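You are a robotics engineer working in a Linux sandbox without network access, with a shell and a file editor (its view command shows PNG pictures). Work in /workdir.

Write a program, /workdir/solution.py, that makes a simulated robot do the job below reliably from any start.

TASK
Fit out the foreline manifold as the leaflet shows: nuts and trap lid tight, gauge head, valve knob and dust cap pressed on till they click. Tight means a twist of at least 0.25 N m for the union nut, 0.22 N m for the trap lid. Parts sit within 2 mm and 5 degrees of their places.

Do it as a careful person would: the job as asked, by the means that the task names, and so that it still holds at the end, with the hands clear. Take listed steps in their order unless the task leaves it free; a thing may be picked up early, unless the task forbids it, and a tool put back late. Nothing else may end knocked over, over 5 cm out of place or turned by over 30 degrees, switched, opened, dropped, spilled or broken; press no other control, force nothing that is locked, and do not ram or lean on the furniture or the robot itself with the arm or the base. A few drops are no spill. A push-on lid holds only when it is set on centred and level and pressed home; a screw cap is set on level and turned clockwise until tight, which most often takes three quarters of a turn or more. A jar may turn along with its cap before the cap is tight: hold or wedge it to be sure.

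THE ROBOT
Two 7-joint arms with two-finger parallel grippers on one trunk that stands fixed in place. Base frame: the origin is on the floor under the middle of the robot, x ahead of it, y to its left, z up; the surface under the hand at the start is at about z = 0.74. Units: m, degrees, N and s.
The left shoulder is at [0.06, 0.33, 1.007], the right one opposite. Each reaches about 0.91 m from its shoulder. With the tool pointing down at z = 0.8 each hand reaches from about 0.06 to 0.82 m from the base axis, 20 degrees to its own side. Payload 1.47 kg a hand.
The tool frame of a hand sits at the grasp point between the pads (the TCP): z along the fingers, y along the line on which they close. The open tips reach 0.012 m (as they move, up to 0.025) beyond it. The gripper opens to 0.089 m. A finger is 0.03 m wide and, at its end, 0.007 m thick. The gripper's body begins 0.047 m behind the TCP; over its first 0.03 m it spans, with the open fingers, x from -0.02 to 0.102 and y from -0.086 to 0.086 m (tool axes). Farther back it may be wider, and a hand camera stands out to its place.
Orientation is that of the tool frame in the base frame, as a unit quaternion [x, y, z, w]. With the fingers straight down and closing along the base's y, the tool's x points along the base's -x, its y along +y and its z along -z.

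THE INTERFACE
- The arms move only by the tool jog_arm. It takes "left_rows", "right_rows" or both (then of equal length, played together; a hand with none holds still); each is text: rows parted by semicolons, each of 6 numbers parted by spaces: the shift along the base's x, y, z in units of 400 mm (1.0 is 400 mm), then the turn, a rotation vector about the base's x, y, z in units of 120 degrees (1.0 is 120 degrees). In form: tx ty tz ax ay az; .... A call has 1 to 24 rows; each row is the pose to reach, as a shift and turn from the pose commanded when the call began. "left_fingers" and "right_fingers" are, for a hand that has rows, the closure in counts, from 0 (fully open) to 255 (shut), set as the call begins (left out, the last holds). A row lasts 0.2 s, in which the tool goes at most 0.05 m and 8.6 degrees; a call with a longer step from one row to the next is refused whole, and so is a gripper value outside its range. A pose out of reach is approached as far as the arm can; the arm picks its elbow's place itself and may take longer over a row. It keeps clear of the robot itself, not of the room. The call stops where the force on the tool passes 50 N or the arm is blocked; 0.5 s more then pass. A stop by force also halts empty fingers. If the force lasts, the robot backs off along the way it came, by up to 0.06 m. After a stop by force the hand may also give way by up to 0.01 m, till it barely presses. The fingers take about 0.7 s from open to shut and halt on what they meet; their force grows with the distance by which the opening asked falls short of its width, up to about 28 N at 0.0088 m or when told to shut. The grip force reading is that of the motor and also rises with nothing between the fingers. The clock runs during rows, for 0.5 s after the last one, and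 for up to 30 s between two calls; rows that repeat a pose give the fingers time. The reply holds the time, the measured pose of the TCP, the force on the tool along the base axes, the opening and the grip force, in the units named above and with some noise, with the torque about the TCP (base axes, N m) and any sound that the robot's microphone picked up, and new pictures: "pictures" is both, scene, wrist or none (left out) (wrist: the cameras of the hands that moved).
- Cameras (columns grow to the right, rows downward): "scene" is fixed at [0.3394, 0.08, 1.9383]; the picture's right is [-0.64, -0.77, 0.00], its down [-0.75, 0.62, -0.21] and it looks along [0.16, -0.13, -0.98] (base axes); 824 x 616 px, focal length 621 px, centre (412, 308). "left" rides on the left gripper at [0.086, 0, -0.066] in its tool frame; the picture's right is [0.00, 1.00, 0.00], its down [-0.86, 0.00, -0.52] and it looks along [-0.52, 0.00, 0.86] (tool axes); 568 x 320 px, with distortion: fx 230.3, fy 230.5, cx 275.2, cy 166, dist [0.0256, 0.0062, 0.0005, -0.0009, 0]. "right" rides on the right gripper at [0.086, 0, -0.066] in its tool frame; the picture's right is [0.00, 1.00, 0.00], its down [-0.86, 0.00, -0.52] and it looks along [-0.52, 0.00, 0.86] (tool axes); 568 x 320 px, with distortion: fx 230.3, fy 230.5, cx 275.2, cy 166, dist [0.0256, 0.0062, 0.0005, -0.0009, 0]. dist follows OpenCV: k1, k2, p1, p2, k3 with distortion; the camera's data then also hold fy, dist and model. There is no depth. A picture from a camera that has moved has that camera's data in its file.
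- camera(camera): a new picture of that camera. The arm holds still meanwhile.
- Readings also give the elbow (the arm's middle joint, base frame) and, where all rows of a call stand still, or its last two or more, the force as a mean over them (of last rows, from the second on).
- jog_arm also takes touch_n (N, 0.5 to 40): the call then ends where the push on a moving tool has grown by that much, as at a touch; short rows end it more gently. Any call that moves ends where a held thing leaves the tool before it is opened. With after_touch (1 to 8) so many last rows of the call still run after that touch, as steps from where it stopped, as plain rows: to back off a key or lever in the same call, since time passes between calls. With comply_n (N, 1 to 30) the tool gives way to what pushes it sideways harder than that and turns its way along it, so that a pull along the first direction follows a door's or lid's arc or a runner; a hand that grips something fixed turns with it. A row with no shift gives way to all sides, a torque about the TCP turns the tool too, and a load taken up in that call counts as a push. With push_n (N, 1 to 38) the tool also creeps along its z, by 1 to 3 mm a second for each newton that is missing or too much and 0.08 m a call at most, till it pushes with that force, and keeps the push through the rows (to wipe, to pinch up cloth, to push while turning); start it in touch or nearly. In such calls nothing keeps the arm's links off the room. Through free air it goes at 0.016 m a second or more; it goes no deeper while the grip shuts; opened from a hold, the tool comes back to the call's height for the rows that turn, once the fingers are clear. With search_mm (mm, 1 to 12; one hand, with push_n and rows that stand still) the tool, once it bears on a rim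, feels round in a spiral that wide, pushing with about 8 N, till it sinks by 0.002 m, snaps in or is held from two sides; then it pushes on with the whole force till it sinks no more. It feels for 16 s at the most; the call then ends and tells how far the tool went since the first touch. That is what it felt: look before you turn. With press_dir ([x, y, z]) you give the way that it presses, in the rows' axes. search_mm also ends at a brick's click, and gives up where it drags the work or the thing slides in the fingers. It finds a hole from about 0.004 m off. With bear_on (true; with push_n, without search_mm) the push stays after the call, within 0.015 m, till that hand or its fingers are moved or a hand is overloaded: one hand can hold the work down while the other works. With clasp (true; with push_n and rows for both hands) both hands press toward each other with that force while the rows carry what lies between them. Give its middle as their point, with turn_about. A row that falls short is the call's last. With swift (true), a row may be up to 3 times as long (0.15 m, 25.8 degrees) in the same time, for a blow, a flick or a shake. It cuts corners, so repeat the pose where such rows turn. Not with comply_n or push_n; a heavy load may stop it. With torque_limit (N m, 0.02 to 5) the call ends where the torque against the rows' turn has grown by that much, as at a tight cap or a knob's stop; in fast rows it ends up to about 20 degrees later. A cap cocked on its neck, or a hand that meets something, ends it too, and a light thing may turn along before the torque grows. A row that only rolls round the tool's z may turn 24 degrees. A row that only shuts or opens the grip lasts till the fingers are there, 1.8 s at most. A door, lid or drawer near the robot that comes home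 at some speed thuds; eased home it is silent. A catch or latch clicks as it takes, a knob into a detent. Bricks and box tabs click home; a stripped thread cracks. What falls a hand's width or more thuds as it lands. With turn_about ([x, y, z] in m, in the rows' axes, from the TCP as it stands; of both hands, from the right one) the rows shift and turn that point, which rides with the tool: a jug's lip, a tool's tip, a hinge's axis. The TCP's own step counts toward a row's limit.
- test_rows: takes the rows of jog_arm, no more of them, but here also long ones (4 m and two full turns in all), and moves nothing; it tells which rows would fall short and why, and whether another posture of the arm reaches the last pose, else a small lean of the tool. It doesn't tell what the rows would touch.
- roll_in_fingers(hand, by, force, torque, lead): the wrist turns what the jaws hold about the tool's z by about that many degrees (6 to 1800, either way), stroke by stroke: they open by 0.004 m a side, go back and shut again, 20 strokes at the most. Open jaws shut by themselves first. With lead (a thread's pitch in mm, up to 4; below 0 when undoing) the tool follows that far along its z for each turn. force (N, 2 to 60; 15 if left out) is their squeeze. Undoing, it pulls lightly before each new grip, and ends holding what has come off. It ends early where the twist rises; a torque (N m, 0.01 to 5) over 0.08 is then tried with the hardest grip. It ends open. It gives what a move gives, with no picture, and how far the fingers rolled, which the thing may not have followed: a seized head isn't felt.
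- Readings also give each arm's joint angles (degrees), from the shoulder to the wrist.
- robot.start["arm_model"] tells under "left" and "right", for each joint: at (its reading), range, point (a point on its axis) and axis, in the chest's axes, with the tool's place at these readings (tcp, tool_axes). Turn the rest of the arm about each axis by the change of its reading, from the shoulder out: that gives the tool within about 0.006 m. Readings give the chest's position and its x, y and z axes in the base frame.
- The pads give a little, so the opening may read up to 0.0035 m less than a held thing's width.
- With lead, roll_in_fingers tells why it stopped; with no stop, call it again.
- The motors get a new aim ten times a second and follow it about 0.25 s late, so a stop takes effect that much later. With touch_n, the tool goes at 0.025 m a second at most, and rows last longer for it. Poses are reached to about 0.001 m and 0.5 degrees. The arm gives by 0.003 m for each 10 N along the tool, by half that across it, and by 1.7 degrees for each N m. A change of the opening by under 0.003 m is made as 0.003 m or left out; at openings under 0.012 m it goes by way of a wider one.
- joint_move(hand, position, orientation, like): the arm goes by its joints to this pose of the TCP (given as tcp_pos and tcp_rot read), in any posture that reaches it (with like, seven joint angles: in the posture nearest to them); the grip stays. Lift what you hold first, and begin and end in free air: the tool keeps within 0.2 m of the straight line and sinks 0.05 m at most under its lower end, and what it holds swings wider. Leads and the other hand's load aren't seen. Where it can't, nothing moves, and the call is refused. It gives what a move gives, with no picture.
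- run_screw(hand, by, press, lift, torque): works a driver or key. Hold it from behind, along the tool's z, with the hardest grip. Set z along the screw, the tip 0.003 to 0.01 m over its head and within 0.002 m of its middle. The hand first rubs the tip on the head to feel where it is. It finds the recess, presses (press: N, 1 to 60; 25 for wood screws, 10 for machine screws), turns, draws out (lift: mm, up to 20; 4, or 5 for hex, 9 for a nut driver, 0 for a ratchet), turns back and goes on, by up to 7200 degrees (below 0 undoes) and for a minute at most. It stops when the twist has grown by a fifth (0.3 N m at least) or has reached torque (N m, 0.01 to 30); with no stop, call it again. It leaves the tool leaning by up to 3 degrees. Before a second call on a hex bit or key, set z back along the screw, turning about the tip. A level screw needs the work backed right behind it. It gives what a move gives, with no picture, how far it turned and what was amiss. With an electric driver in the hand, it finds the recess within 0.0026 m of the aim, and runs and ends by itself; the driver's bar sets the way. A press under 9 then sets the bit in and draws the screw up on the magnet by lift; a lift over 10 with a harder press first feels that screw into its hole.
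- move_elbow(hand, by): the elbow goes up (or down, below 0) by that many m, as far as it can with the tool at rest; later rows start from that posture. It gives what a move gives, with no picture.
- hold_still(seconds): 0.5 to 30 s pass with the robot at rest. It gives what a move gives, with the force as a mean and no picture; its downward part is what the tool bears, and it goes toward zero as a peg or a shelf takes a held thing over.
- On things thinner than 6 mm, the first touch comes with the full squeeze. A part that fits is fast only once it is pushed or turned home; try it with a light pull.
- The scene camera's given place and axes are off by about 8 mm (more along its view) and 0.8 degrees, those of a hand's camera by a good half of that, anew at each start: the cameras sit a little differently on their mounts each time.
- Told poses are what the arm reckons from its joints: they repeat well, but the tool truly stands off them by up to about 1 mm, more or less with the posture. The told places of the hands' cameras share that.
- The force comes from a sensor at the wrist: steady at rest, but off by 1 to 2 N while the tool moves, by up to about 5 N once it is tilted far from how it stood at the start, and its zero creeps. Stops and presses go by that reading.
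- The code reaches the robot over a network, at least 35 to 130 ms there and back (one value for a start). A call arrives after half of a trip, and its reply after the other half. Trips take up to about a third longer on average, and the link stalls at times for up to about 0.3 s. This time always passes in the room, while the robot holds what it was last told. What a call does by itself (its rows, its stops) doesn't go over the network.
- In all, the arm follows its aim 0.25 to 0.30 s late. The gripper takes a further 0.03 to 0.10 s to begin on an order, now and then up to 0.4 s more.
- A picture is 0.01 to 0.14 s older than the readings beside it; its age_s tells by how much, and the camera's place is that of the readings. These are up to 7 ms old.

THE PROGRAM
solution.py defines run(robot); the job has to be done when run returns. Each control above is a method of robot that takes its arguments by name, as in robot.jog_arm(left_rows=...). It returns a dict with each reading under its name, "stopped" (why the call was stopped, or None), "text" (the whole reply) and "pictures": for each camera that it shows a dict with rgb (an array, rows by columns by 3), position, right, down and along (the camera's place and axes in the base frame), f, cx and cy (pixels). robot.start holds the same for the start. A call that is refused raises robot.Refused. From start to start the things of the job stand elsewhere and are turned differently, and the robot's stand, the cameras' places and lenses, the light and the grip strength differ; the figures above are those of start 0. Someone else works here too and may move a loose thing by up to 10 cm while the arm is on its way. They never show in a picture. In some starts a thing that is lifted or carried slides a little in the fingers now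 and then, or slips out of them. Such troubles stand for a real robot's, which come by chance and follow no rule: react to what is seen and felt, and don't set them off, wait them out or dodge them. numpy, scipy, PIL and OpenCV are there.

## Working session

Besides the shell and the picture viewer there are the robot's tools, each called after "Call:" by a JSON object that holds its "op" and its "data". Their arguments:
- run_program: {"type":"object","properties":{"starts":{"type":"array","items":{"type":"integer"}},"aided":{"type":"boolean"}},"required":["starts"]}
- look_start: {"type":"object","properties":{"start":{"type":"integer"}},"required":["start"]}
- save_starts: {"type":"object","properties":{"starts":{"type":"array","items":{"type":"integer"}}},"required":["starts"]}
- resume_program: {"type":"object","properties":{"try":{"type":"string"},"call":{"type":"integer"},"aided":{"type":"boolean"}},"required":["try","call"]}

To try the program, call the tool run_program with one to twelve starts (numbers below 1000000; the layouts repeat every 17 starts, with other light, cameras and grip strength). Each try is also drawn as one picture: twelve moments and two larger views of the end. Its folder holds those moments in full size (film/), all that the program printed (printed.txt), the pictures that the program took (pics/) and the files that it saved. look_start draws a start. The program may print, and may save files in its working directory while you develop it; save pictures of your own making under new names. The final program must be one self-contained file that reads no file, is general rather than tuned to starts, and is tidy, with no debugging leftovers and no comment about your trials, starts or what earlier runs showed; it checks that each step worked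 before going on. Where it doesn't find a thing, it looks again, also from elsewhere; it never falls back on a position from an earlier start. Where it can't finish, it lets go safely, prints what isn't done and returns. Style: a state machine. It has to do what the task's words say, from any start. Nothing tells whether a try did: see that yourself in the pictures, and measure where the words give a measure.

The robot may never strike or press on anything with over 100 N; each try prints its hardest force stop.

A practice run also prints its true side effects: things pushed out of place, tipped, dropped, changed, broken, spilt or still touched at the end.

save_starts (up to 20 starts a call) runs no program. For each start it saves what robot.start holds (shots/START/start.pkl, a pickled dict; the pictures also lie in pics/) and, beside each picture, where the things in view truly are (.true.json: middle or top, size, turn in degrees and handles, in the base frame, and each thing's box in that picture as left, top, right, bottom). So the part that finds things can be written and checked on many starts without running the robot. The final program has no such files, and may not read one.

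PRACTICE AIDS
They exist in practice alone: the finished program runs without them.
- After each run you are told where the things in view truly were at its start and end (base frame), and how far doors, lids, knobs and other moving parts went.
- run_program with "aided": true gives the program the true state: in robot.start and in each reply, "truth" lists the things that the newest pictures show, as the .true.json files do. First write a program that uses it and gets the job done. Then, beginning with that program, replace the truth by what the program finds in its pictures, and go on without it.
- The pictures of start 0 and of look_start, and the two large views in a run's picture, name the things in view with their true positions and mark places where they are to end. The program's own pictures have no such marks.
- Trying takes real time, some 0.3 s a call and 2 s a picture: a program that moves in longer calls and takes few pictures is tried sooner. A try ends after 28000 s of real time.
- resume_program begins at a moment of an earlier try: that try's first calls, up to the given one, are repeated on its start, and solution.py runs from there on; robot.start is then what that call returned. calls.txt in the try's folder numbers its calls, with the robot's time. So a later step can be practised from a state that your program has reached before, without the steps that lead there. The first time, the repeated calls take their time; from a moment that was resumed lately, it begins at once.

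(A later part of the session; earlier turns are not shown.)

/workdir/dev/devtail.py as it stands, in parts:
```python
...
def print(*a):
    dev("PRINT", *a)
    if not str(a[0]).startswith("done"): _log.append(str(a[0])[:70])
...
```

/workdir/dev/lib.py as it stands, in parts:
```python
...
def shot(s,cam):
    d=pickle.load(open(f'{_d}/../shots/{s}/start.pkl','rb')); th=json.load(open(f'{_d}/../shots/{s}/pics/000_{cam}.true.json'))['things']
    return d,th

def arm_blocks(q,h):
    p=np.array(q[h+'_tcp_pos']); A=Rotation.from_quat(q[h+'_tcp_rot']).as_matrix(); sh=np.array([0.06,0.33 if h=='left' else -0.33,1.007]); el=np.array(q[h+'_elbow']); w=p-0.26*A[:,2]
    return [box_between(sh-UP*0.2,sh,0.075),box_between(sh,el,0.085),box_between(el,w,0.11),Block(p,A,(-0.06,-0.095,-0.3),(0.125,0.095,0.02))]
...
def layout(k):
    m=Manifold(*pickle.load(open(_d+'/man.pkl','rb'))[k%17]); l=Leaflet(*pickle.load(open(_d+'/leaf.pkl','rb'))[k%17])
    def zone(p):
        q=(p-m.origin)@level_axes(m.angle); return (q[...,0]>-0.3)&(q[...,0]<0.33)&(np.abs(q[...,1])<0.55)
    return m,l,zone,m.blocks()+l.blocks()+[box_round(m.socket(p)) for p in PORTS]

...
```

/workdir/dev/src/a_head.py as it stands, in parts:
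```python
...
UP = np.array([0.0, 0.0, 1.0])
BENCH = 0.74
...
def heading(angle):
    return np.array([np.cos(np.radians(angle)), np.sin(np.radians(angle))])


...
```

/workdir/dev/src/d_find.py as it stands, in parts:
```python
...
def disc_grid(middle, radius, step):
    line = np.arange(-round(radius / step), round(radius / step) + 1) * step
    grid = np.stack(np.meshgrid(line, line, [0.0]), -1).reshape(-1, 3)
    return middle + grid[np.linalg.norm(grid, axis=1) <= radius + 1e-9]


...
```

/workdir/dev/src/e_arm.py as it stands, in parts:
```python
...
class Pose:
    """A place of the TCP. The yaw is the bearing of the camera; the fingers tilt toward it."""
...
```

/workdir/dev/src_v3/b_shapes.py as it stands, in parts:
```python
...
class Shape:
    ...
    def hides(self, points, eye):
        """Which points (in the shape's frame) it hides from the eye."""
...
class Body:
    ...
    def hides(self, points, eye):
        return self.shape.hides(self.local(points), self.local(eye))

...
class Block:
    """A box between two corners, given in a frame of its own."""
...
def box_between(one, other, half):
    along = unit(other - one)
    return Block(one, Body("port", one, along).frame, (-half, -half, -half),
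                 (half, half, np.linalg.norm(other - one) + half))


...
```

View /workdir/runs/024_start110/pics/005_scene.png

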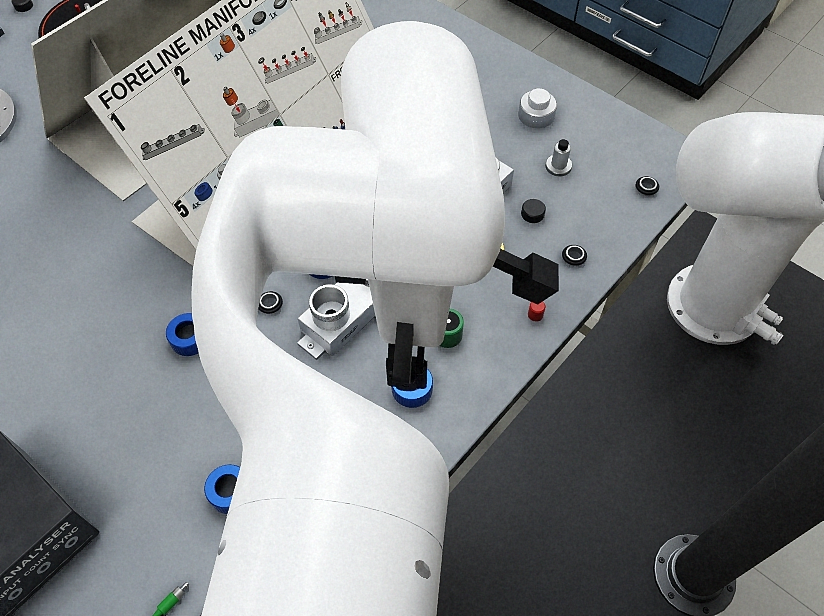

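View /workdir/runs/024_start110/pics/000_scene.png

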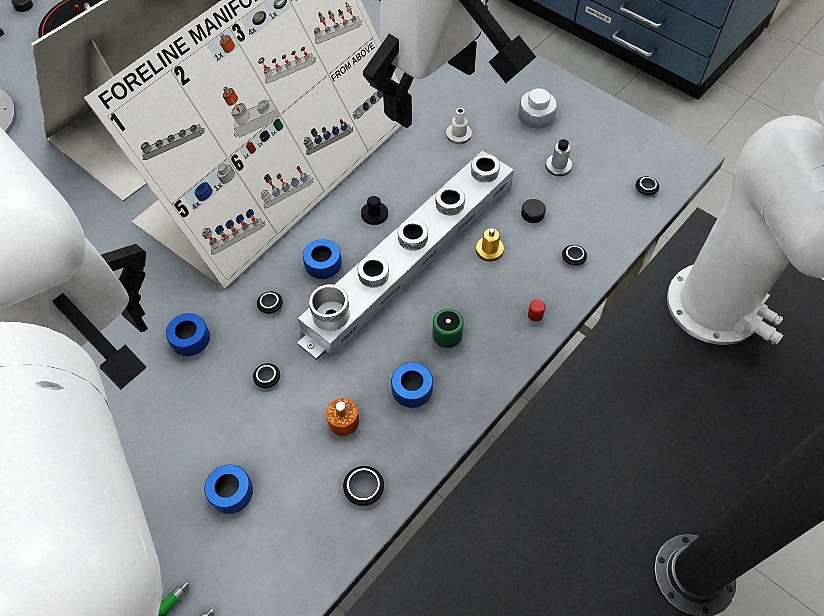

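```bash
cd /workdir/dev; cat ../runs/024_start110/pics/005_scene.json; head -8 ../runs/024_start110/calls.log | cut -c1-400; grep -h HIDDEN ../runs/024_*/log.txt | awk '{print $4,$5}' | cut -c1-50 | head -40; cat src/e_arm.py
```

```text
{"position": [-0.0081, 0.3619, 1.6334], "right": [-0.749, -0.6625, 0.0], "down": [-0.5663, 0.6403, -0.5189], "along": [0.3438, -0.3887, -0.8548], "f": 779.0, "cx": 412.0, "cy": 308.0, "age_s": 0.076}1 2.9 joint_move {'hand': 'right', 'position': [0.21496563781478245, -0.5512710519580278, 1.0769], 'like': [-55.00000000000001, 0, 0, 110, 0, 75, -90.0], 'orientation': [0.9537169507482269, 0.3007057995042731, 0.0, 0.0]} [0.2145, -0.5515, 1.0768] [0.954, 0.301, 0.002, 0.0] [-0.2, 0.1, 0.0] [-0.02, -0.02, 0.0] 0.0887 [-53.8, -40.9, -1.0, 133.7, -0.4, 87.2, -89.5] [-0.0301, -0.2081, 1.2629] 
2 5.9 joint_move {'hand': 'left', 'position': [0.21496563781478245, 0.5510710519580279, 1.0769], 'like': [-55.00000000000001, 0, 0, 110, 0, 75, -90.0], 'orientation': [0.9537169507482269, -0.3007057995042731, -0.0, -0.0]} [0.2146, 0.5507, 1.0768] [0.954, -0.301, -0.001, 0.0] [-0.1, -0.3, -0.1] [0.05, -0.01, 0.0] 0.0887 [-53.7, -40.9, -0.7, 133.7, -0.6, 87.2, -89.3] [-0.031, 0.208, 1.263] 
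3 8.9 joint_move {'hand': 'left', 'position': [0.21496563781478245, 0.10872894804197222, 1.0769], 'like': [55.0, 0, 0, 110, 0, 75, -89.30000000000001], 'orientation': [-0.3065260780979277, 0.9518622607530478, 0.0, 0.0]} [0.2145, 0.1082, 1.0771] [-0.307, 0.952, 0.001, 0.0] [0.1, -0.3, -0.1] [0.03, 0.02, 0.0] 0.0887 [56.1, -40.7, -0.7, 133.5, -0.4, 87.3, -88.6] [-0.0241, 0.4561, 1.263] 
4 8.9 camera {'camera': 'scene'} 
5 12.7 joint_move {'hand': 'left', 'position': [0.21496563781478245, 0.5510710519580279, 1.0769], 'like': [-55.00000000000001, 0, 0, 110, 0, 75, -88.6], 'orientation': [0.9573194975320672, -0.28903179694447156, -0.0, -0.0]} [0.2146, 0.5511, 1.0768] [0.957, -0.29, -0.001, 0.001] [0.2, -0.3, 0.0] [0.05, 0.03, 0.0] 0.0887 [-54.5, -40.8, -0.3, 133.6, -0.3, 87.3, -88.4] [-0.0279, 0.2069, 1.2629] 
6 15.2 joint_move {'hand': 'right', 'position': [0.5, -0.1, 1.06], 'like': [27.612870490144235, 0, 0, 110, 0, 75, -140.0], 'orientation': [0.10788769575196028, 0.9941630877805374, -0.0, -0.0]} [0.4996, -0.0993, 1.0599] [0.105, 0.994, -0.003, -0.001] [-0.2, -0.2, 0.3] [0.02, -0.03, 0.0] 0.0887 [13.1, 3.6, 15.2, 97.5, -1.1, 79.2, -139.3] [0.1241, -0.3011, 1.296] 
7 16.1 jog_arm {'pictures': 'wrist', 'right_rows': 1} [0.5003, -0.0997, 1.0598] [0.108, 0.994, -0.002, -0.001] [0.1, -0.3, 0.1] [0.04, 0.01, 0.01] 0.0887 [13.1, 3.7, 15.2, 97.4, -1.1, 79.2, -139.2] [0.1251, -0.3009, 1.296] 
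8 19.0 jog_arm {'right_rows': 7, 'right_fingers': 11} [0.4271, -0.2253, 0.9299] [0.454, 0.891, 0.001, 0.0] [-0.2, 0.3, 0.1] [-0.03, -0.02, 0.01] 0.0848 [5.9, -14.6, 9.5, 138.4, 2.9, 55.9, -112.5] [0.035, -0.3241, 1.304] 
[0.0, 0.0]
[0.0, 0.0]
[0.0, 0.0]
[0.0, 0.0]
[0.0, 0.0]
[0.0, 0.0]
[0.0, 0.0]
[0.0, 0.0]
[0.0, 0.0]
[0.0, 0.0]
[0.0, 0.0]
[0.0, 0.0]
[0.0, 0.0]
[0.0, 0.0]
[0.0, 0.0]
[0.0, 0.5034965034965035]
[0.0, 0.5174825174825175]
[0.0, 0.5174825174825175]
[0.0, 0.5104895104895105]
[0.0, 0.5128205128205128]
[0.0, 0.5104895104895105]
[0.0, 0.5268065268065268]
[0.0, 0.5268065268065268]
[0.0, 0.5058275058275058]
[0.0, 0.49417249417249415]
[0.0, 0.0]


# ---------------------------------------------------------------- the arms

STILL = (np.zeros(3), np.zeros(3))
CAMERA = np.array([0.0864, 0.0, -0.0656])


class Trouble(Exception):
    """A step did not go as it should."""


class Dropped(Trouble):
    """The part has left the fingers."""


class FellShort(Trouble):
    """The arm did not reach a pose."""


@dataclass(eq=False)
class Pose:
    """A place of the TCP. The yaw is the bearing of the camera; the fingers tilt toward it."""
    position: np.ndarray
    yaw: float
    tilt: float = 0.0

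    @property
    def axes(self):
        return Rotation.from_euler("yz", [-self.tilt, self.yaw], degrees=True).as_matrix() * [1, -1, -1]

    def shifted(self, shift):
        return replace(self, position=self.position + shift)

    def at_height(self, height):
        return self.shifted(UP * (height - self.position[2]))

    def is_near(self, other):
        return (apart(self.position, other.position) < 0.04 and abs(wrap(self.yaw - other.yaw)) < 15
                and abs(self.tilt - other.tilt) < 3)

    def carry(self, points):
        return points @ self.axes.T + self.position

    def holding(self, load):
        return Body(load.kind, self.carry(load.base), self.axes @ load.axis)


class Arm:
    """One arm with its gripper and camera. Its twist is the yaw against the way the arm points."""
    STRETCH, WRIST_BACK, WRIST_ASIDE = 0.636, 0.247, 0.076

    def __init__(self, robot, side, readings):
        model = robot.start["arm_model"][side]
        self.robot, self.side, self.readings = robot, side, readings
        self.shoulder = np.add(readings["chest position"], model["point"][1])
        self.shoulder_sense = np.sign(model["axis"][0][2])
        self.wrist_sense = -np.sign(np.dot(model["axis"][6], model["tool_axes"][2]))
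        self.correction = np.zeros(6)
        self.rims = {}
        self.load, self.load_width = None, 0.0
        self.clicked = self.parked = False

    def read(self, name):
        return np.array(self.readings[f"{self.side}_{name}"], float)

    @property
    def position(self):
        return self.read("tcp_pos")

    @property
    def axes(self):
        return Rotation.from_quat(self.read("tcp_rot")).as_matrix()

    @property
    def pose(self):
        camera = self.axes[:, 0]
        tilt = float(np.degrees(np.arcsin(camera[2])))
        return Pose(self.position, bearing(camera), tilt if abs(tilt) > 2 else 0.0)

    @property
    def opening(self):
        return float(self.read("grip_width"))

    @property
    def wrist_angle(self):
        return float(self.wrist_sense * self.read("joint angles")[6])

    @property
    def contorted(self):
        """Whether the shoulder or the wrist has turned over: the told poses are then off by millimetres."""
        _, lift, roll, _, forearm_roll = np.abs(self.read("joint angles")[:5])
        return (roll > 65 and lift > 22) or forearm_roll > 130

    @property
    def held(self):
        """The part in the fingers, in the base frame."""
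        return Body(self.load.kind, self.position + self.axes @ self.load.base, self.axes @ self.load.axis)

    def take_up(self, body):
        self.load = Body(body.kind, (body.base - self.position) @ self.axes, body.axis @ self.axes)
        self.load_width = self.opening

    def aim(self, point):
        return bearing(point - self.shoulder)

    def twist(self, pose):
        return wrap(pose.yaw - self.aim(pose.position))

    def stretch(self, pose):
        """How far from the shoulder the wrist is at this pose."""
        along = pose.axes[:, 2]
        back = self.shoulder - pose.position + along * self.WRIST_BACK
        return float(np.hypot(back @ along, np.linalg.norm(np.cross(back, along)) - self.WRIST_ASIDE))

    def reaches(self, pose):
        """Whether the arm reaches a pose with its joints off their stops."""
        wrist = pose.position - self.WRIST_BACK * pose.axes[:, 2]
        return (apart(wrist, self.shoulder) > np.interp(pose.tilt, (30, 62), (0.19, 0.29))
                and self.stretch(pose) < self.STRETCH
                and abs(self.twist(pose)) <= np.interp(abs(pose.tilt), (10, 30), (150, 130)))

    def lifts_from(self, pose):
        return self.reaches(pose) and self.reaches(pose.shifted(UP * 0.08))

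    def within_reach(self, point, twist):
        """The upright pose nearest to a point that the arm reaches."""
        aim, radius = self.aim(point), max(apart(point, self.shoulder), 0.25)
        while True:
            pose = Pose(np.append(self.shoulder[:2] + heading(aim) * radius, point[2]), aim + twist)
            if self.stretch(pose) < self.STRETCH - 0.01:
                return pose
            radius -= 0.01

    def upright(self, pose):
        """The pose from which the hand tilts into this one."""
        if not pose.tilt:
            return pose
        return self.within_reach(pose.at_height(BENCH + 0.2).position, self.twist(pose)).at_height(pose.position[2])

    def forearm(self, pose):
        """Points under the forearm, as low as it can hang at this pose."""
        wrist = pose.position - self.WRIST_BACK * pose.axes[:, 2]
        line = wrist + np.outer(np.linspace(0, 0.5, 12), self.shoulder - wrist)
        side = np.append(heading(self.aim(wrist) + 90), 0)
        return np.concatenate([line - UP * 0.075 + side * k for k in (-0.045, 0, 0.045)])

    def blocks(self):
        """Boxes round the whole arm."""
        elbow, wrist = self.read("elbow"), self.position - 0.26 * self.axes[:, 2]
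        return [box_between(self.shoulder - 0.2 * UP, self.shoulder, 0.07),
                box_between(self.shoulder, elbow, 0.08), box_between(elbow, wrist, 0.1),
                Block(self.position, self.axes, (-0.06, -0.095, -0.3), (0.125, 0.095, 0.03))]

    def look(self):
        self.send([STILL], pictures="wrist")
        picture = dict(self.readings["pictures"][self.side], position=self.position + self.axes @ CAMERA)
        return View(picture, self.correction, finger_blocks(self.position, self.axes, self.opening, 1.2 * MM))

    def note(self, reply):
        self.readings.update(reply)
        self.clicked |= any(line.startswith("heard") and ("snap" in line or "click" in line)
                            for line in reply["text"].splitlines())
        if self.load and (self.opening < self.load_width / 2 or "left the tool" in (reply["stopped"] or "")):
            raise Dropped(f"the {self.load.kind} left the fingers")
        return reply["stopped"]

    def send(self, steps, opening=None, **options):
        """Runs rows of a shift and a rotation vector from here; returns why they stopped, if they did."""
        rows = "; ".join(" ".join(f"{v:.6f}" for v in (*np.divide(shift, 0.4), *np.divide(turn, 120)))
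                         for shift, turn in steps)
        options[f"{self.side}_rows"] = rows
        if opening is not None:
            options[f"{self.side}_fingers"] = int(np.clip(round((0.0887 - opening) / 0.000349), 0, 255))
        return self.note(self.robot.jog_arm(**options))

    def step_to(self, pose):
        turn = Rotation.from_matrix(pose.axes @ self.axes.T).as_rotvec(degrees=True)
        return pose.position - self.position, turn

    def set_fingers(self, opening):
        self.send([STILL], opening)

    def let_go(self, opening):
        self.load = None
        self.set_fingers(opening)

    def slide(self, pose, pace=0.04, **options):
        """Goes straight to a pose nearby, by `pace` a row; returns why it stopped, if it did."""
        shift, turn = self.step_to(pose)
        count = max(int(np.linalg.norm(shift) / pace), int(np.linalg.norm(turn) / 8)) + 1
        shares = np.linspace(0, 1, min(count, 23) + 1)[1:].tolist() + [1.0] * (pace > 5 * MM)
        return self.send([(shift * share, turn * share) for share in shares], **options)

    def go(self, pose, pace=0.04, **options):
        stopped = self.slide(pose, pace, **options)
        if stopped:
            raise Trouble(f"the {self.side} hand was stopped: {stopped}")

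    def path(self, start, goal, shares):
        """Poses along a straight way that bends round the shoulder and keeps the wrist off its stops."""
        first = self.twist(start)
        if abs(first) > 135:
            first += 360 * round((self.wrist_angle - first) / 360)
        poses = []
        for share in shares:
            position = start.position + share * (goal.position - start.position)
            least = min(0.24, apart(start.position, self.shoulder), apart(goal.position, self.shoulder))
            radius = max(apart(position, self.shoulder), least)
            position[:2] = self.shoulder[:2] + heading(self.aim(position)) * radius
            yaw = self.aim(position) + first + share * (self.twist(goal) - first)
            poses.append(Pose(position, yaw, start.tilt + share * (goal.tilt - start.tilt)))
        return poses

    def swing(self, goal, opening=None):
        """Goes along the path to a pose, in free air."""
        start, shares = self.pose, np.linspace(0, 1, 120)
        fine = self.path(start, goal, shares)
        effort = np.cumsum([0] + [max(np.linalg.norm(b.position - a.position) / 0.04,
                                      np.hypot(wrap(b.yaw - a.yaw), b.tilt - a.tilt) / 7) + 1e-6
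                                  for a, b in zip(fine, fine[1:])])
        poses = self.path(start, goal, np.interp(np.linspace(0, effort[-1], int(effort[-1]) + 2)[1:], effort, shares))
        for first in range(0, len(poses), 22):
            stage = poses[first:first + 22]
            stopped = self.send([self.step_to(pose) for pose in stage + stage[-1:]], opening)
            shift, turn = self.step_to(stage[-1])
            if stopped:
                raise Trouble(f"the {self.side} hand was stopped: {stopped}")
            if np.linalg.norm(shift) > 6 * MM or np.linalg.norm(turn) > 4:
                raise FellShort(f"the {self.side} hand does not reach there")

    def lofty(self, pose):
        """A pose high over the bench that has the aim and the twist of another."""
        aim = self.aim(pose.position)
        return Pose(self.shoulder + np.append(0.47 * heading(aim), 0.04), aim + self.twist(pose))

    def jump(self, pose):
        """Goes by its joints from one high pose to another, and ends with its links in one upright plane."""
        like = [self.shoulder_sense * self.aim(pose.position), 0, 0, 110, 0, 75, self.wrist_sense * self.twist(pose)]
        self.note(self.robot.joint_move(hand=self.side, position=pose.position.tolist(), like=like,
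                                        orientation=Rotation.from_matrix(pose.axes).as_quat().tolist()))
        dev("JUMP", self.side, self.read("joint angles"), (self.position - pose.position).round(4))  #dev

    def raise_elbow(self):
        """Brings the elbow back over the line from the shoulder to the wrist, if it has swung aside."""
        wrist = self.position - self.WRIST_BACK * self.axes[:, 2]
        aside = (self.read("elbow") - self.shoulder)[:2] @ heading(self.aim(wrist) + 90)
        if abs(aside) > 0.11:
            self.note(self.robot.move_elbow(hand=self.side, by=0.2))
            dev("ELBOW", round(aside, 3), self.read("elbow"), self.read("joint angles"), round((self.read("elbow") - self.shoulder)[:2] @ heading(self.aim(wrist) + 90), 3))  #dev

    def roll(self, angle, pace=22.0, sink=0.0, **options):
        """Turns the tool about its own axis; a positive angle is anticlockwise from above."""
        axis, count = -self.axes[:, 2], min(24, int(abs(angle) / pace) + 1)
        return self.send([(-axis * sink * k / count, axis * angle * k / count)
                          for k in range(1, count + 1)], **options)

    def feel_down(self, pose, beyond=3 * MM):
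        """Comes down on something that should be touched at this pose; returns whether it was."""
        if self.position[2] > pose.position[2] + 4.5 * MM:
            if self.slide(pose.shifted(UP * 3.5 * MM), 5 * MM, touch_n=4):
                return True
        return bool(self.slide(pose.shifted(-UP * beyond), MM, touch_n=3))

    def push(self, pose, limit, enough=lambda force: False):
        """Pushes from a light touch down toward a pose, giving way sideways; then eases off.

        It ends at a limit of force, or at a force that is enough. Returns the height that the TCP got to.
        """
        wound, calm = np.zeros(3), self.read("wrist_force")
        for _ in range(60):
            before, force = self.position, self.read("wrist_force") - calm
            shift, turn = self.step_to(pose)
            dev("PUSH", force.round(1), (shift * 1e3).round(1), (wound * 1e3).round(1), self.clicked)  #dev
            if force[2] > limit or shift[2] > -0.3 * MM or wound[2] < -0.035 or enough(force[2]):
                break
            shift = np.append((0.6 * shift[:2] + 0.12 * MM * force[:2]).clip(-MM, MM), -1.5 * MM)
            if self.send([(shift, turn / 2)]):
                wound = np.zeros(3)
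                break
            wound += shift - (self.position - before)
        height = float(self.position[2])
        self.send([(-wound * share, np.zeros(3)) for share in (0.33, 0.67, 1, 1)])
        return height
```

```bash
cd /workdir/dev; cat > s1.py <<'E'
from lib import *
for s in range(17):
    d,th=shot(s,'scene'); m,l,_,_=layout(s); p=d['pictures']['scene']
    eye=np.array(p['position']); floor=disc_grid(np.array([0.5,0,BENCH]),0.35,0.03)
    out=[]
    for h,sg in (('left',1),('right',-1)):
        sh=np.array([0.06,0.33*sg,1.007]); row=[]
        for o,r in ((55,.27),(-55,.27),(55,.42),(90,.27),(90,.42),(20,.27),(0,.27)):
            aim=o*sg; tcp=sh+np.append(r*heading(aim),0.07); e=np.interp(r,(.27,.4,.5),(-.152,-.027,.07)); el=sh+np.append(e*heading(aim),np.interp(r,(.27,.4,.5),(.256,.296,.289)))
            A=Pose(tcp,aim).axes; w=tcp+UP*0.26
            B=[box_between(sh-0.2*UP,sh,0.07),box_between(sh,el,0.08),box_between(el,w,0.1),Block(tcp,A,(-0.06,-0.095,-0.3),(0.125,0.095,0.03))]
            row.append(round(float(np.any([b.hides(floor,eye) for b in B],0).mean()),2))
        st=round(float(np.any([b.hides(floor,eye) for b in arm_blocks(d,h)],0).mean()),2)
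        out.append((st,row))
    print(s,eye.round(2),m.origin[:2].round(3),np.round(d['left_tcp_pos'],2),np.round(d['right_tcp_pos'],2),out)
E
python s1.py
```

```text
0 [0.34 0.08 1.94] [ 0.674 -0.13 ] [0.39 0.55 1.07] [ 0.41 -0.22  1.04] [(0.0, [0.0, 0.17, 0.0, 0.0, 0.0, 0.0, 0.03]), (0.13, [0.0, 0.12, 0.0, 0.0, 0.0, 0.0, 0.0])]
1 [0.13 0.04 1.81] [0.574 0.02 ] [0.46 0.26 1.01] [ 0.51 -0.07  1.04] [(0.14, [0.0, 0.53, 0.0, 0.03, 0.0, 0.0, 0.02]), (0.35, [0.0, 0.35, 0.0, 0.0, 0.0, 0.0, 0.0])]
2 [0.19 0.25 1.89] [0.526 0.07 ] [0.29 0.66 1.03] [ 0.45 -0.1   1.05] [(0.0, [0.0, 0.47, 0.0, 0.02, 0.0, 0.02, 0.24]), (0.23, [0.0, 0.14, 0.0, 0.0, 0.0, 0.0, 0.0])]
3 [ 0.39 -0.63  1.66] [ 0.624 -0.03 ] [0.39 0.24 1.08] [ 0.38 -0.09  1.06] [(0.0, [0.0, 0.0, 0.0, 0.0, 0.0, 0.0, 0.0]), (0.21, [0.01, 0.08, 0.01, 0.0, 0.0, 0.6, 0.62])]
4 [ 0.4  -0.02  1.84] [ 0.674 -0.03 ] [0.37 0.13 1.08] [ 0.42 -0.2   1.06] [(0.32, [0.0, 0.09, 0.0, 0.0, 0.0, 0.0, 0.0]), (0.22, [0.0, 0.08, 0.0, 0.0, 0.0, 0.0, 0.01])]
5 [ 0.08 -0.19  2.12] [ 0.624 -0.03 ] [0.43 0.18 1.08] [ 0.42 -0.19  1.06] [(0.17, [0.0, 0.21, 0.0, 0.0, 0.0, 0.0, 0.0]), (0.43, [0.0, 0.43, 0.0, 0.07, 0.0, 0.02, 0.16])]
6 [ 0.18 -0.43  2.11] [ 0.624 -0.13 ] [0.43 0.16 1.04] [ 0.41 -0.22  1.03] [(0.11, [0.0, 0.1, 0.0, 0.0, 0.0, 0.0, 0.0]), (0.69, [0.01, 0.29, 0.01, 0.04, 0.02, 0.21, 0.42])]
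7 [ 0.38 -0.15  1.83] [ 0.675 -0.13 ] [0.43 0.18 1.01] [ 0.42 -0.2   1.02] [(0.15, [0.0, 0.09, 0.0, 0.0, 0.0, 0.0, 0.0]), (0.44, [0.0, 0.13, 0.0, 0.0, 0.0, 0.0, 0.04])]
8 [ 0.02 -0.78  1.44] [ 0.426 -0.13 ] [0.38 0.27 1.07] [ 0.38 -0.08  1.1 ] [(0.0, [0.0, 0.0, 0.0, 0.0, 0.0, 0.0, 0.0]), (0.15, [0.97, 0.13, 0.77, 1.0, 1.0, 0.61, 0.51])]
9 [ 0.11 -0.04  1.75] [0.574 0.02 ] [0.38 0.26 1.11] [ 0.44 -0.15  1.05] [(0.04, [0.0, 0.4, 0.0, 0.01, 0.0, 0.0, 0.0]), (0.29, [0.0, 0.59, 0.0, 0.03, 0.0, 0.0, 0.02])]
10 [ 0.14 -0.36  2.13] [ 0.674 -0.08 ] [0.45 0.09 1.03] [ 0.47 -0.32  1.03] [(0.25, [0.0, 0.13, 0.0, 0.0, 0.0, 0.0, 0.0]), (0.36, [0.0, 0.35, 0.0, 0.05, 0.02, 0.14, 0.35])]
11 [ 0.25 -0.07  1.78] [0.624 0.02 ] [0.37 0.27 1.1 ] [ 0.48 -0.12  1.04] [(0.01, [0.0, 0.2, 0.0, 0.0, 0.0, 0.0, 0.0]), (0.57, [0.0, 0.34, 0.0, 0.0, 0.0, 0.0, 0.01])]
12 [ 0.1  -0.29  2.1 ] [ 0.574 -0.03 ] [0.39 0.25 1.05] [ 0.45 -0.12  1.04] [(0.03, [0.0, 0.16, 0.0, 0.0, 0.0, 0.0, 0.0]), (0.75, [0.0, 0.44, 0.0, 0.06, 0.01, 0.09, 0.29])]
13 [ 0.37 -0.16  1.8 ] [ 0.674 -0.13 ] [0.38 0.1  1.09] [ 0.39 -0.25  1.1 ] [(0.27, [0.0, 0.09, 0.0, 0.0, 0.0, 0.0, 0.0]), (0.33, [0.0, 0.14, 0.0, 0.0, 0.0, 0.0, 0.05])]
14 [ 0.31 -0.13  1.75] [ 0.624 -0.43 ] [ 0.46 -0.01  1.06] [ 0.38 -0.49  1.08] [(0.73, [0.0, 0.13, 0.0, 0.0, 0.0, 0.0, 0.0]), (0.0, [0.0, 0.23, 0.0, 0.0, 0.0, 0.0, 0.03])]
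15 [ 0.35 -0.15  1.82] [ 0.674 -0.03 ] [0.38 0.26 1.11] [ 0.38 -0.09  1.1 ] [(0.01, [0.0, 0.1, 0.0, 0.0, 0.0, 0.0, 0.0]), (0.85, [0.0, 0.15, 0.0, 0.0, 0.0, 0.0, 0.05])]
16 [0.25 0.27 2.11] [ 0.674 -0.08 ] [0.36 0.15 1.09] [ 0.41 -0.22  1.04] [(0.71, [0.0, 0.29, 0.0, 0.0, 0.0, 0.02, 0.19]), (0.08, [0.0, 0.12, 0.0, 0.0, 0.0, 0.0, 0.0])]
```

```bash
cd /workdir/dev; cat src/f_plan.py
```

```text
# ---------------------------------------------------------------- grips and free ways

@dataclass(frozen=True)
class Hold:
    """The band by which a part is taken: its width, and its lower and upper edge over the part's bottom."""
    width: float
    low: float
    high: float


HOLDS = {kind: Hold(*np.multiply(band, MM)) for kind, band in {
    "drying cartridge": (12.7, 36.5, 46), "small ring": (34.7, 2.5, 8), "large ring": (48.0, 2.5, 8),
    "gauge tube": (23.8, 12, 40), "valve housing": (23.8, 12, 35), "blanking stopper": (19.6, 10, 31),
    "hose nozzle": (23.7, 10, 29), "union nut": (51.0, 7, 24), "trap lid": (57.4, 7, 25),
    "gauge head": (39.1, 10, 36), "valve knob": (34.0, 3, 15), "dust cap": (20.5, 5, 22)}.items()}
PAD = 0.015
HOVER = 0.062


def tip_drop(opening, tilt):
    """How far under the TCP the lowest corner of a finger is."""
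    across, along = heading(tilt)
    return tip_reach(opening) * across + PAD * abs(along)


def grip_pose(body, yaw, tilt):
    """The pose in which the shut fingers hold an upright part by its band."""
    hold, (cos, sin) = HOLDS[body.kind], heading(tilt)
    behind = min(PAD * cos, 0.25 * (hold.high - hold.low) * cos / max(sin, 1e-6))
    low = hold.low - (MM if tilt else 0)
    corner = body.base + np.append(-behind * heading(yaw), low)
    pose = Pose(corner, yaw, tilt)
    return pose.shifted(pose.axes @ [PAD, 0, -tip_reach(hold.width)])


@lru_cache(maxsize=None)
def pinch(kind, lean, tilts):
    """How an upset part is held well at both tilts of the tool: its place in the tool's frame, and its width.

    The lean, at the first tilt, is toward the camera. The pads stay off the bench and off a flange.
    """
    shape, (cos, sin), best = SHAPES[kind], heading(lean), (3 * MM, None)
    frames = [Pose(np.zeros(3), 0.0, tilt).axes for tilt in tilts]
    part = Body(kind, np.zeros(3), np.array([sin, 0, cos]) @ frames[0])
    shifts = np.stack(np.meshgrid(np.arange(-20, 21), 0, np.arange(-25, 9)), -1).reshape(-1, 1, 3) * MM
    for (radius, low), (_, length) in zip(shape.corners, shape.runs):
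        if length < 5 * MM:
            continue
        tip = UP * tip_reach(2 * radius)
        finger = Block(tip, np.eye(3), (-PAD, 0, -0.05), (PAD, 1e-6, 0)).skin(4 * MM)
        wall = np.outer(np.linspace(low, low + length, 25), part.axis)
        bases = tip + shifts - wall[12]
        along = (finger - bases) @ part.axis
        aside, wider = np.linalg.norm(np.cross(finger - bases, part.axis), axis=2), shape.radius_at(along)
        flange = ((wider > radius + MM) & (aside < wider)).any(1)
        over = np.min([((finger - bases) @ frame[2]).min(1) + part.extent(-frame[2]) for frame in frames], 0)
        line = bases + wall - tip
        depth = np.minimum(PAD - np.abs(line[..., 0]), -line[..., 2]).clip(0, 5 * MM).mean(1) / (5 * MM)
        worth = depth * length + 0.3 * np.minimum(over, 5 * MM) - 0.02 * np.abs(shifts[:, 0, 0])
        worth[flange | (over < 2 * MM)] = 0
        if worth.max() > best[0]:
            best = worth.max(), (Body(kind, bases[worth.argmax(), 0], part.axis), 2 * radius)
    return best[1]


def setting_pose(load, spot, yaw, tilt):
    """The pose in which a part in the fingers rests on a spot."""
    pose = Pose(np.zeros(3), yaw, tilt)
    return pose.shifted(spot - pose.holding(load).foot)


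def skin_of(opening, load=None):
    """Points on the hand and on the part in it, in the tool's frame."""
    points = hand_skin(round(opening, 3))
    if load is None:
        return points
    rings = [circle(load.shape.radius, 16) + UP * z for z in (0, load.shape.height)]
    return np.concatenate([points, np.concatenate(rings) @ load.frame.T + load.base])


class Terrain:
    """What the hand has to keep clear of. Beyond the work area low things may stand unseen."""

    def __init__(self, manifold, leaflet, area, bodies):
        self.manifold, self.leaflet, self.area = manifold, leaflet, area
        posts = []
        for body in bodies:
            shape = body.shape
            if not body.upright:
                posts.append((*body.middle[:2], body.spread, body.top))
                continue
            upper = shape.corners[shape.corners[:, 1] > shape.wall, 0].max(initial=0.0)
            posts += [(*body.base[:2], shape.radius, body.base[2] + shape.wall),
                      (*body.base[:2], upper, body.base[2] + shape.height)]
        self.posts = np.array(posts)
        self.screens = manifold.blocks()[:1] + [box_round(body, 0) for body in bodies if body.top > BENCH + 0.04]

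    def clearance(self, points):
        """The least distance from any of the points to anything but the bench itself."""
        points = points[points[:, 2] < BENCH + 0.3]
        if not len(points):
            return 1.0
        sheet = (points - self.leaflet.origin) @ self.leaflet.axes
        gaps = [np.max([-sheet[:, 0], np.abs(sheet[:, 1]) - Leaflet.HALF,
                        points[:, 2] - BENCH - 0.27], 0).min() - 4 * MM]
        points = points[points[:, 2] < BENCH + 0.16]
        if len(points):
            for block in self.manifold.blocks():
                local = (points - block.origin) @ block.axes
                outside = np.maximum(np.maximum(block.low - local, local - block.high), 0)
                gaps.append(np.linalg.norm(outside, axis=1).min())
            within = 0.09 - (points[:, :2] @ self.area[:, :2].T + self.area[:, 2]).max(1)
            gaps.append(np.maximum(np.maximum(within, points[:, 2] - BENCH - 0.11), 6 * MM).min())
            near = ((self.posts[:, :2] > points[:, :2].min(0) - 0.06)
                    & (self.posts[:, :2] < points[:, :2].max(0) + 0.06)).all(1)
            for x, y, radius, top in self.posts[near]:
                low = points[points[:, 2] < top + 0.03]
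                aside = np.maximum(np.hypot(low[:, 0] - x, low[:, 1] - y) - radius, 0)
                gaps.append(np.hypot(aside, np.maximum(low[:, 2] - top, 0)).min(initial=1.0))
        return float(min(gaps))


@dataclass(eq=False)
class Grip:
    """A way for an arm to take a part off the bench. To turn it over, it sets it down at a later tilt."""
    arm: Arm
    body: Body
    pose: Pose
    width: float
    later_tilt: float = 0.0
    opening: float = 0.0
    clearance: float = 0.0
    cost: float = 0.0

    @property
    def above(self):
        """The pose over it with the finger tips higher than any loose part."""
        return self.pose.at_height(BENCH + HOVER + tip_drop(self.opening, self.pose.tilt))

    @property
    def low_down(self):
        """Whether the tips come so near the bench that they feel for it first."""
        return not self.body.upright or HOLDS[self.body.kind].low < 0.02


def hidden_share(body, pose, terrain):
    """How much of a part the manifold hides from the camera of a hand at this pose."""
    points = body.middle + np.concatenate([circle(body.shape.radius, 8) + UP * z * body.shape.height
                                           for z in (-0.4, 0.2)])
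    return float(np.any([block.hides(points, pose.carry(CAMERA)) for block in terrain.screens], 0).mean())


def hand_clearance(arm, pose, skin, terrain):
    return terrain.clearance(np.concatenate([pose.carry(skin), arm.forearm(pose)]))


def try_grip(arm, body, terrain, yaw, tilt, later_tilt):
    """The best grip at this yaw and tilt, or None where the arm cannot make one."""
    if body.upright:
        plain = Grip(arm, body, grip_pose(body, yaw, tilt), HOLDS[body.kind].width, later_tilt)
    else:
        lean = round(body.lean) * (1 if body.axis[:2] @ heading(yaw) >= 0 else -1)
        held, pose = pinch(body.kind, lean, (tilt, later_tilt)), Pose(body.base, yaw, tilt)
        if held is None:
            return None
        plain = Grip(arm, body, pose.shifted(-pose.axes @ held[0].base), held[1], later_tilt)
    if not arm.lifts_from(plain.pose):
        return None
    wide, found = 2 * body.shape.radius if plain.low_down else plain.width, []
    asides = (0, 7 * MM, -7 * MM) if tilt == 0 and not body.lying else (0,)
    for aside, play in itertools.product(asides, (0.016, 0.009)):
        grip = replace(plain, pose=plain.pose.shifted(plain.pose.axes[:, 0] * aside), opening=wide + play)
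        lowest = grip.pose.at_height(BENCH + tip_drop(grip.opening, tilt)) if grip.low_down else grip.pose
        grip.clearance = hand_clearance(arm, lowest, skin_of(grip.opening), terrain)
        if grip.clearance > 2.5 * MM:
            grip.cost = (60 * MM / min(grip.clearance, 0.016) + abs(tilt) * (0.3 if tilt == later_tilt else 0.05)
                         + max(abs(arm.twist(grip.pose)) - 110, 0) / 12 + abs(wrap(yaw - arm.pose.yaw)) / 120
                         + 1.5 * (play < 0.012) + 5 * bool(aside))
            found.append(grip)
        if grip.clearance > 8 * MM:
            break
    return min(found, key=lambda grip: grip.cost, default=None)


def grip_yaws(arm, body, step):
    if body.lying:
        return bearing(body.axis) + np.array([0, 180])
    return arm.aim(body.middle) + np.arange(-140, 141, step)


def grips(arm, body, terrain, tilts):
    """The ways to take a part at the least tilt that allows a good one, the best first."""
    found = []
    for tilt in tilts:
        found += filter(None, (try_grip(arm, body, terrain, yaw, tilt, tilt) for yaw in grip_yaws(arm, body, 10)))
        if any(grip.clearance > 8 * MM for grip in found):
            break
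    return sorted(found, key=lambda grip: grip.cost)


def turning_grips(arm, body, terrain):
    """The ways to take an upset part so that a change of the hand's tilt turns it toward upright."""
    found = []
    for yaw, low, high in itertools.product(grip_yaws(arm, body, 20), (0, -15, -30), (45, 62)):
        lean = abs(round(body.lean) - high + low)
        rest, worst = body.shape.falls_to(lean), body.shape.falls_to(lean + 8)
        if rest < lean + 6 and worst < body.lean - 30:
            backward = body.lying and body.axis[:2] @ heading(yaw) < 0
            grip = try_grip(arm, body, terrain, yaw, *((high, low) if backward else (low, high)))
            if grip:
                grip.cost += (abs(lean - rest) + worst - rest) / 5
                found.append(grip)
    return sorted(found, key=lambda grip: grip.cost)


def landings(arm, spot, tilt, opening, terrain, least):
    """The poses at a tilt in which an arm can set its load on a spot."""
    for twist in sorted((0, 45, -45, 80, -80, 120, -120), key=lambda twist: abs(twist - arm.twist(arm.pose))):
        pose = setting_pose(arm.load, spot, arm.aim(spot) + twist, tilt)
        if arm.lifts_from(pose) and hand_clearance(arm, pose, skin_of(opening, arm.load), terrain) > least:
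            yield pose


def viewpoints(grip, terrain):
    """Poses from which to look at a part before taking it, the best first.

    The camera measures best across its view, and the fingers centre the part along the other
    way. So a part that is to go straight to its port is best seen from the side.
    """
    arm, found = grip.arm, []
    over = Pose(grip.body.foot + UP * (HOVER + tip_reach(grip.opening)), grip.pose.yaw)
    for turn, rise in itertools.product((90, -90, 0, 45, -45), (0, 0.03, 0.06)):
        pose = replace(over, yaw=over.yaw + turn).shifted(UP * rise)
        if (arm.reaches(pose.shifted(UP * 0.02)) and turn not in [entry[1] for entry in found]
                and terrain.clearance(pose.carry(skin_of(grip.opening))) > 8 * MM):
            askew = abs(turn) / 90 if grip.body.lying else 1 - abs(turn) / 90
            found.append((3 * askew + 30 * rise + 10 * hidden_share(grip.body, pose, terrain)
                          + abs(arm.twist(pose) - arm.wrist_angle) / 200, turn, pose))
    return [entry[2] for entry in sorted(found, key=lambda entry: entry[0])[:2]] + [grip.above]


def cross_over(arm, goal, terrain, opening=None):
    """Takes the hand up as far as need be, and across to over a pose."""
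    start = arm.pose
    skin = skin_of(max(arm.opening, opening or 0.0), arm.load)
    skin = skin[skin[:, 2] > (-0.13 if max(start.tilt, goal.tilt) < 30 else -0.3)]
    count = int(apart(start.position, goal.position) / 0.015 + abs(arm.twist(goal) - arm.wrist_angle) / 8
                + abs(goal.tilt - start.tilt) / 8) + 2
    way = np.concatenate([pose.at_height(0.0).carry(skin)
                          for pose in arm.path(start, goal, np.linspace(0, 1, count))])
    height = max(BENCH + 0.06 - way[:, 2].min(), min(start.position[2], goal.position[2]))
    while terrain.clearance(way + UP * height) < (0.016 if arm.load else 0.01) and height < BENCH + 0.33:
        height += 0.008
    if start.position[2] < height - 2 * MM:
        arm.go(start.at_height(height))
    arm.swing(goal.at_height(max(height, goal.position[2])), opening)


def gets_over(arm, goal, terrain, opening=None):
    """Sets the hand upright and takes it over a pose; returns whether the arm got there."""
    try:
        if arm.pose.tilt:
            cross_over(arm, arm.upright(arm.pose), terrain)
        cross_over(arm, goal, terrain, opening)
    except FellShort:
        return False
    return True


def go_aloft(arm, terrain):
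    """Takes the hand high over the bench, if need be just straight up."""
    lofty = arm.lofty(arm.pose)
    if not arm.parked and not gets_over(arm, lofty, terrain):
        arm.slide(arm.pose.at_height(lofty.position[2]))


def travel(arm, goal, terrain, opening=None):
    """Takes the hand to a pose in free air, in the arm's plain posture.

    It travels upright and tilts on the spot, since the wrist may else turn over.
    """
    near, upright = arm.pose.is_near(goal) and not arm.parked, arm.upright(goal)
    if not near:
        if arm.parked or not gets_over(arm, upright, terrain, opening) or arm.contorted:
            go_aloft(arm, terrain)
            with suppress(arm.robot.Refused):
                arm.jump(arm.lofty(goal))
            arm.parked = False
            cross_over(arm, upright, terrain, opening)
        arm.raise_elbow()
    if near or goal.tilt:
        cross_over(arm, goal, terrain, opening)
    if np.linalg.norm(arm.position - goal.position) > 2 * MM:
        arm.go(goal, 0.03)


# ---------------------------------------------------------------- camera calibration

def bore_marks(view, manifold, search):
    """Where the middles of the small ports' rims show in a view."""
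    marks = []
    for port in SMALL_PORTS:
        socket = manifold.socket(port)
        rim = socket.base + UP * socket.shape.height
        if view.sees(rim + circle(0.015, 8)).all() and view.pixel_size(rim) < 2.6 * MM:
            body, quality = fit_edges(view, socket, LEVEL * 3 * MM, search)
            if quality > 0.3:
                marks.append((view, port, view.project(body.base + UP * body.shape.height)))
    return marks


def adjust(marks, manifold, camera_doubt, manifold_doubt):
    """The camera's correction and the manifold's place that agree best with the marks."""
    doubts = np.concatenate([np.repeat(camera_doubt, 3), manifold_doubt])

    def solution(x):
        values = x * doubts
        return values[:6], Manifold(manifold.origin + values[6:9], manifold.angle + values[9])

    def misses(x):
        correction, placed = solution(x)
        for view in {mark[0] for mark in marks}:
            view.correct(correction)
        return np.concatenate([(view.project(placed.at(0, PORTS[port], RIM)) - pixel) / 0.4
                               for view, port, pixel in marks] + [x])

    x = least_squares(misses, np.zeros(10), loss="soft_l1", f_scale=2.0).x
    return (*solution(x), 0.4 * float(np.median(np.abs(misses(x)[:-10]))) if marks else np.inf)
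```

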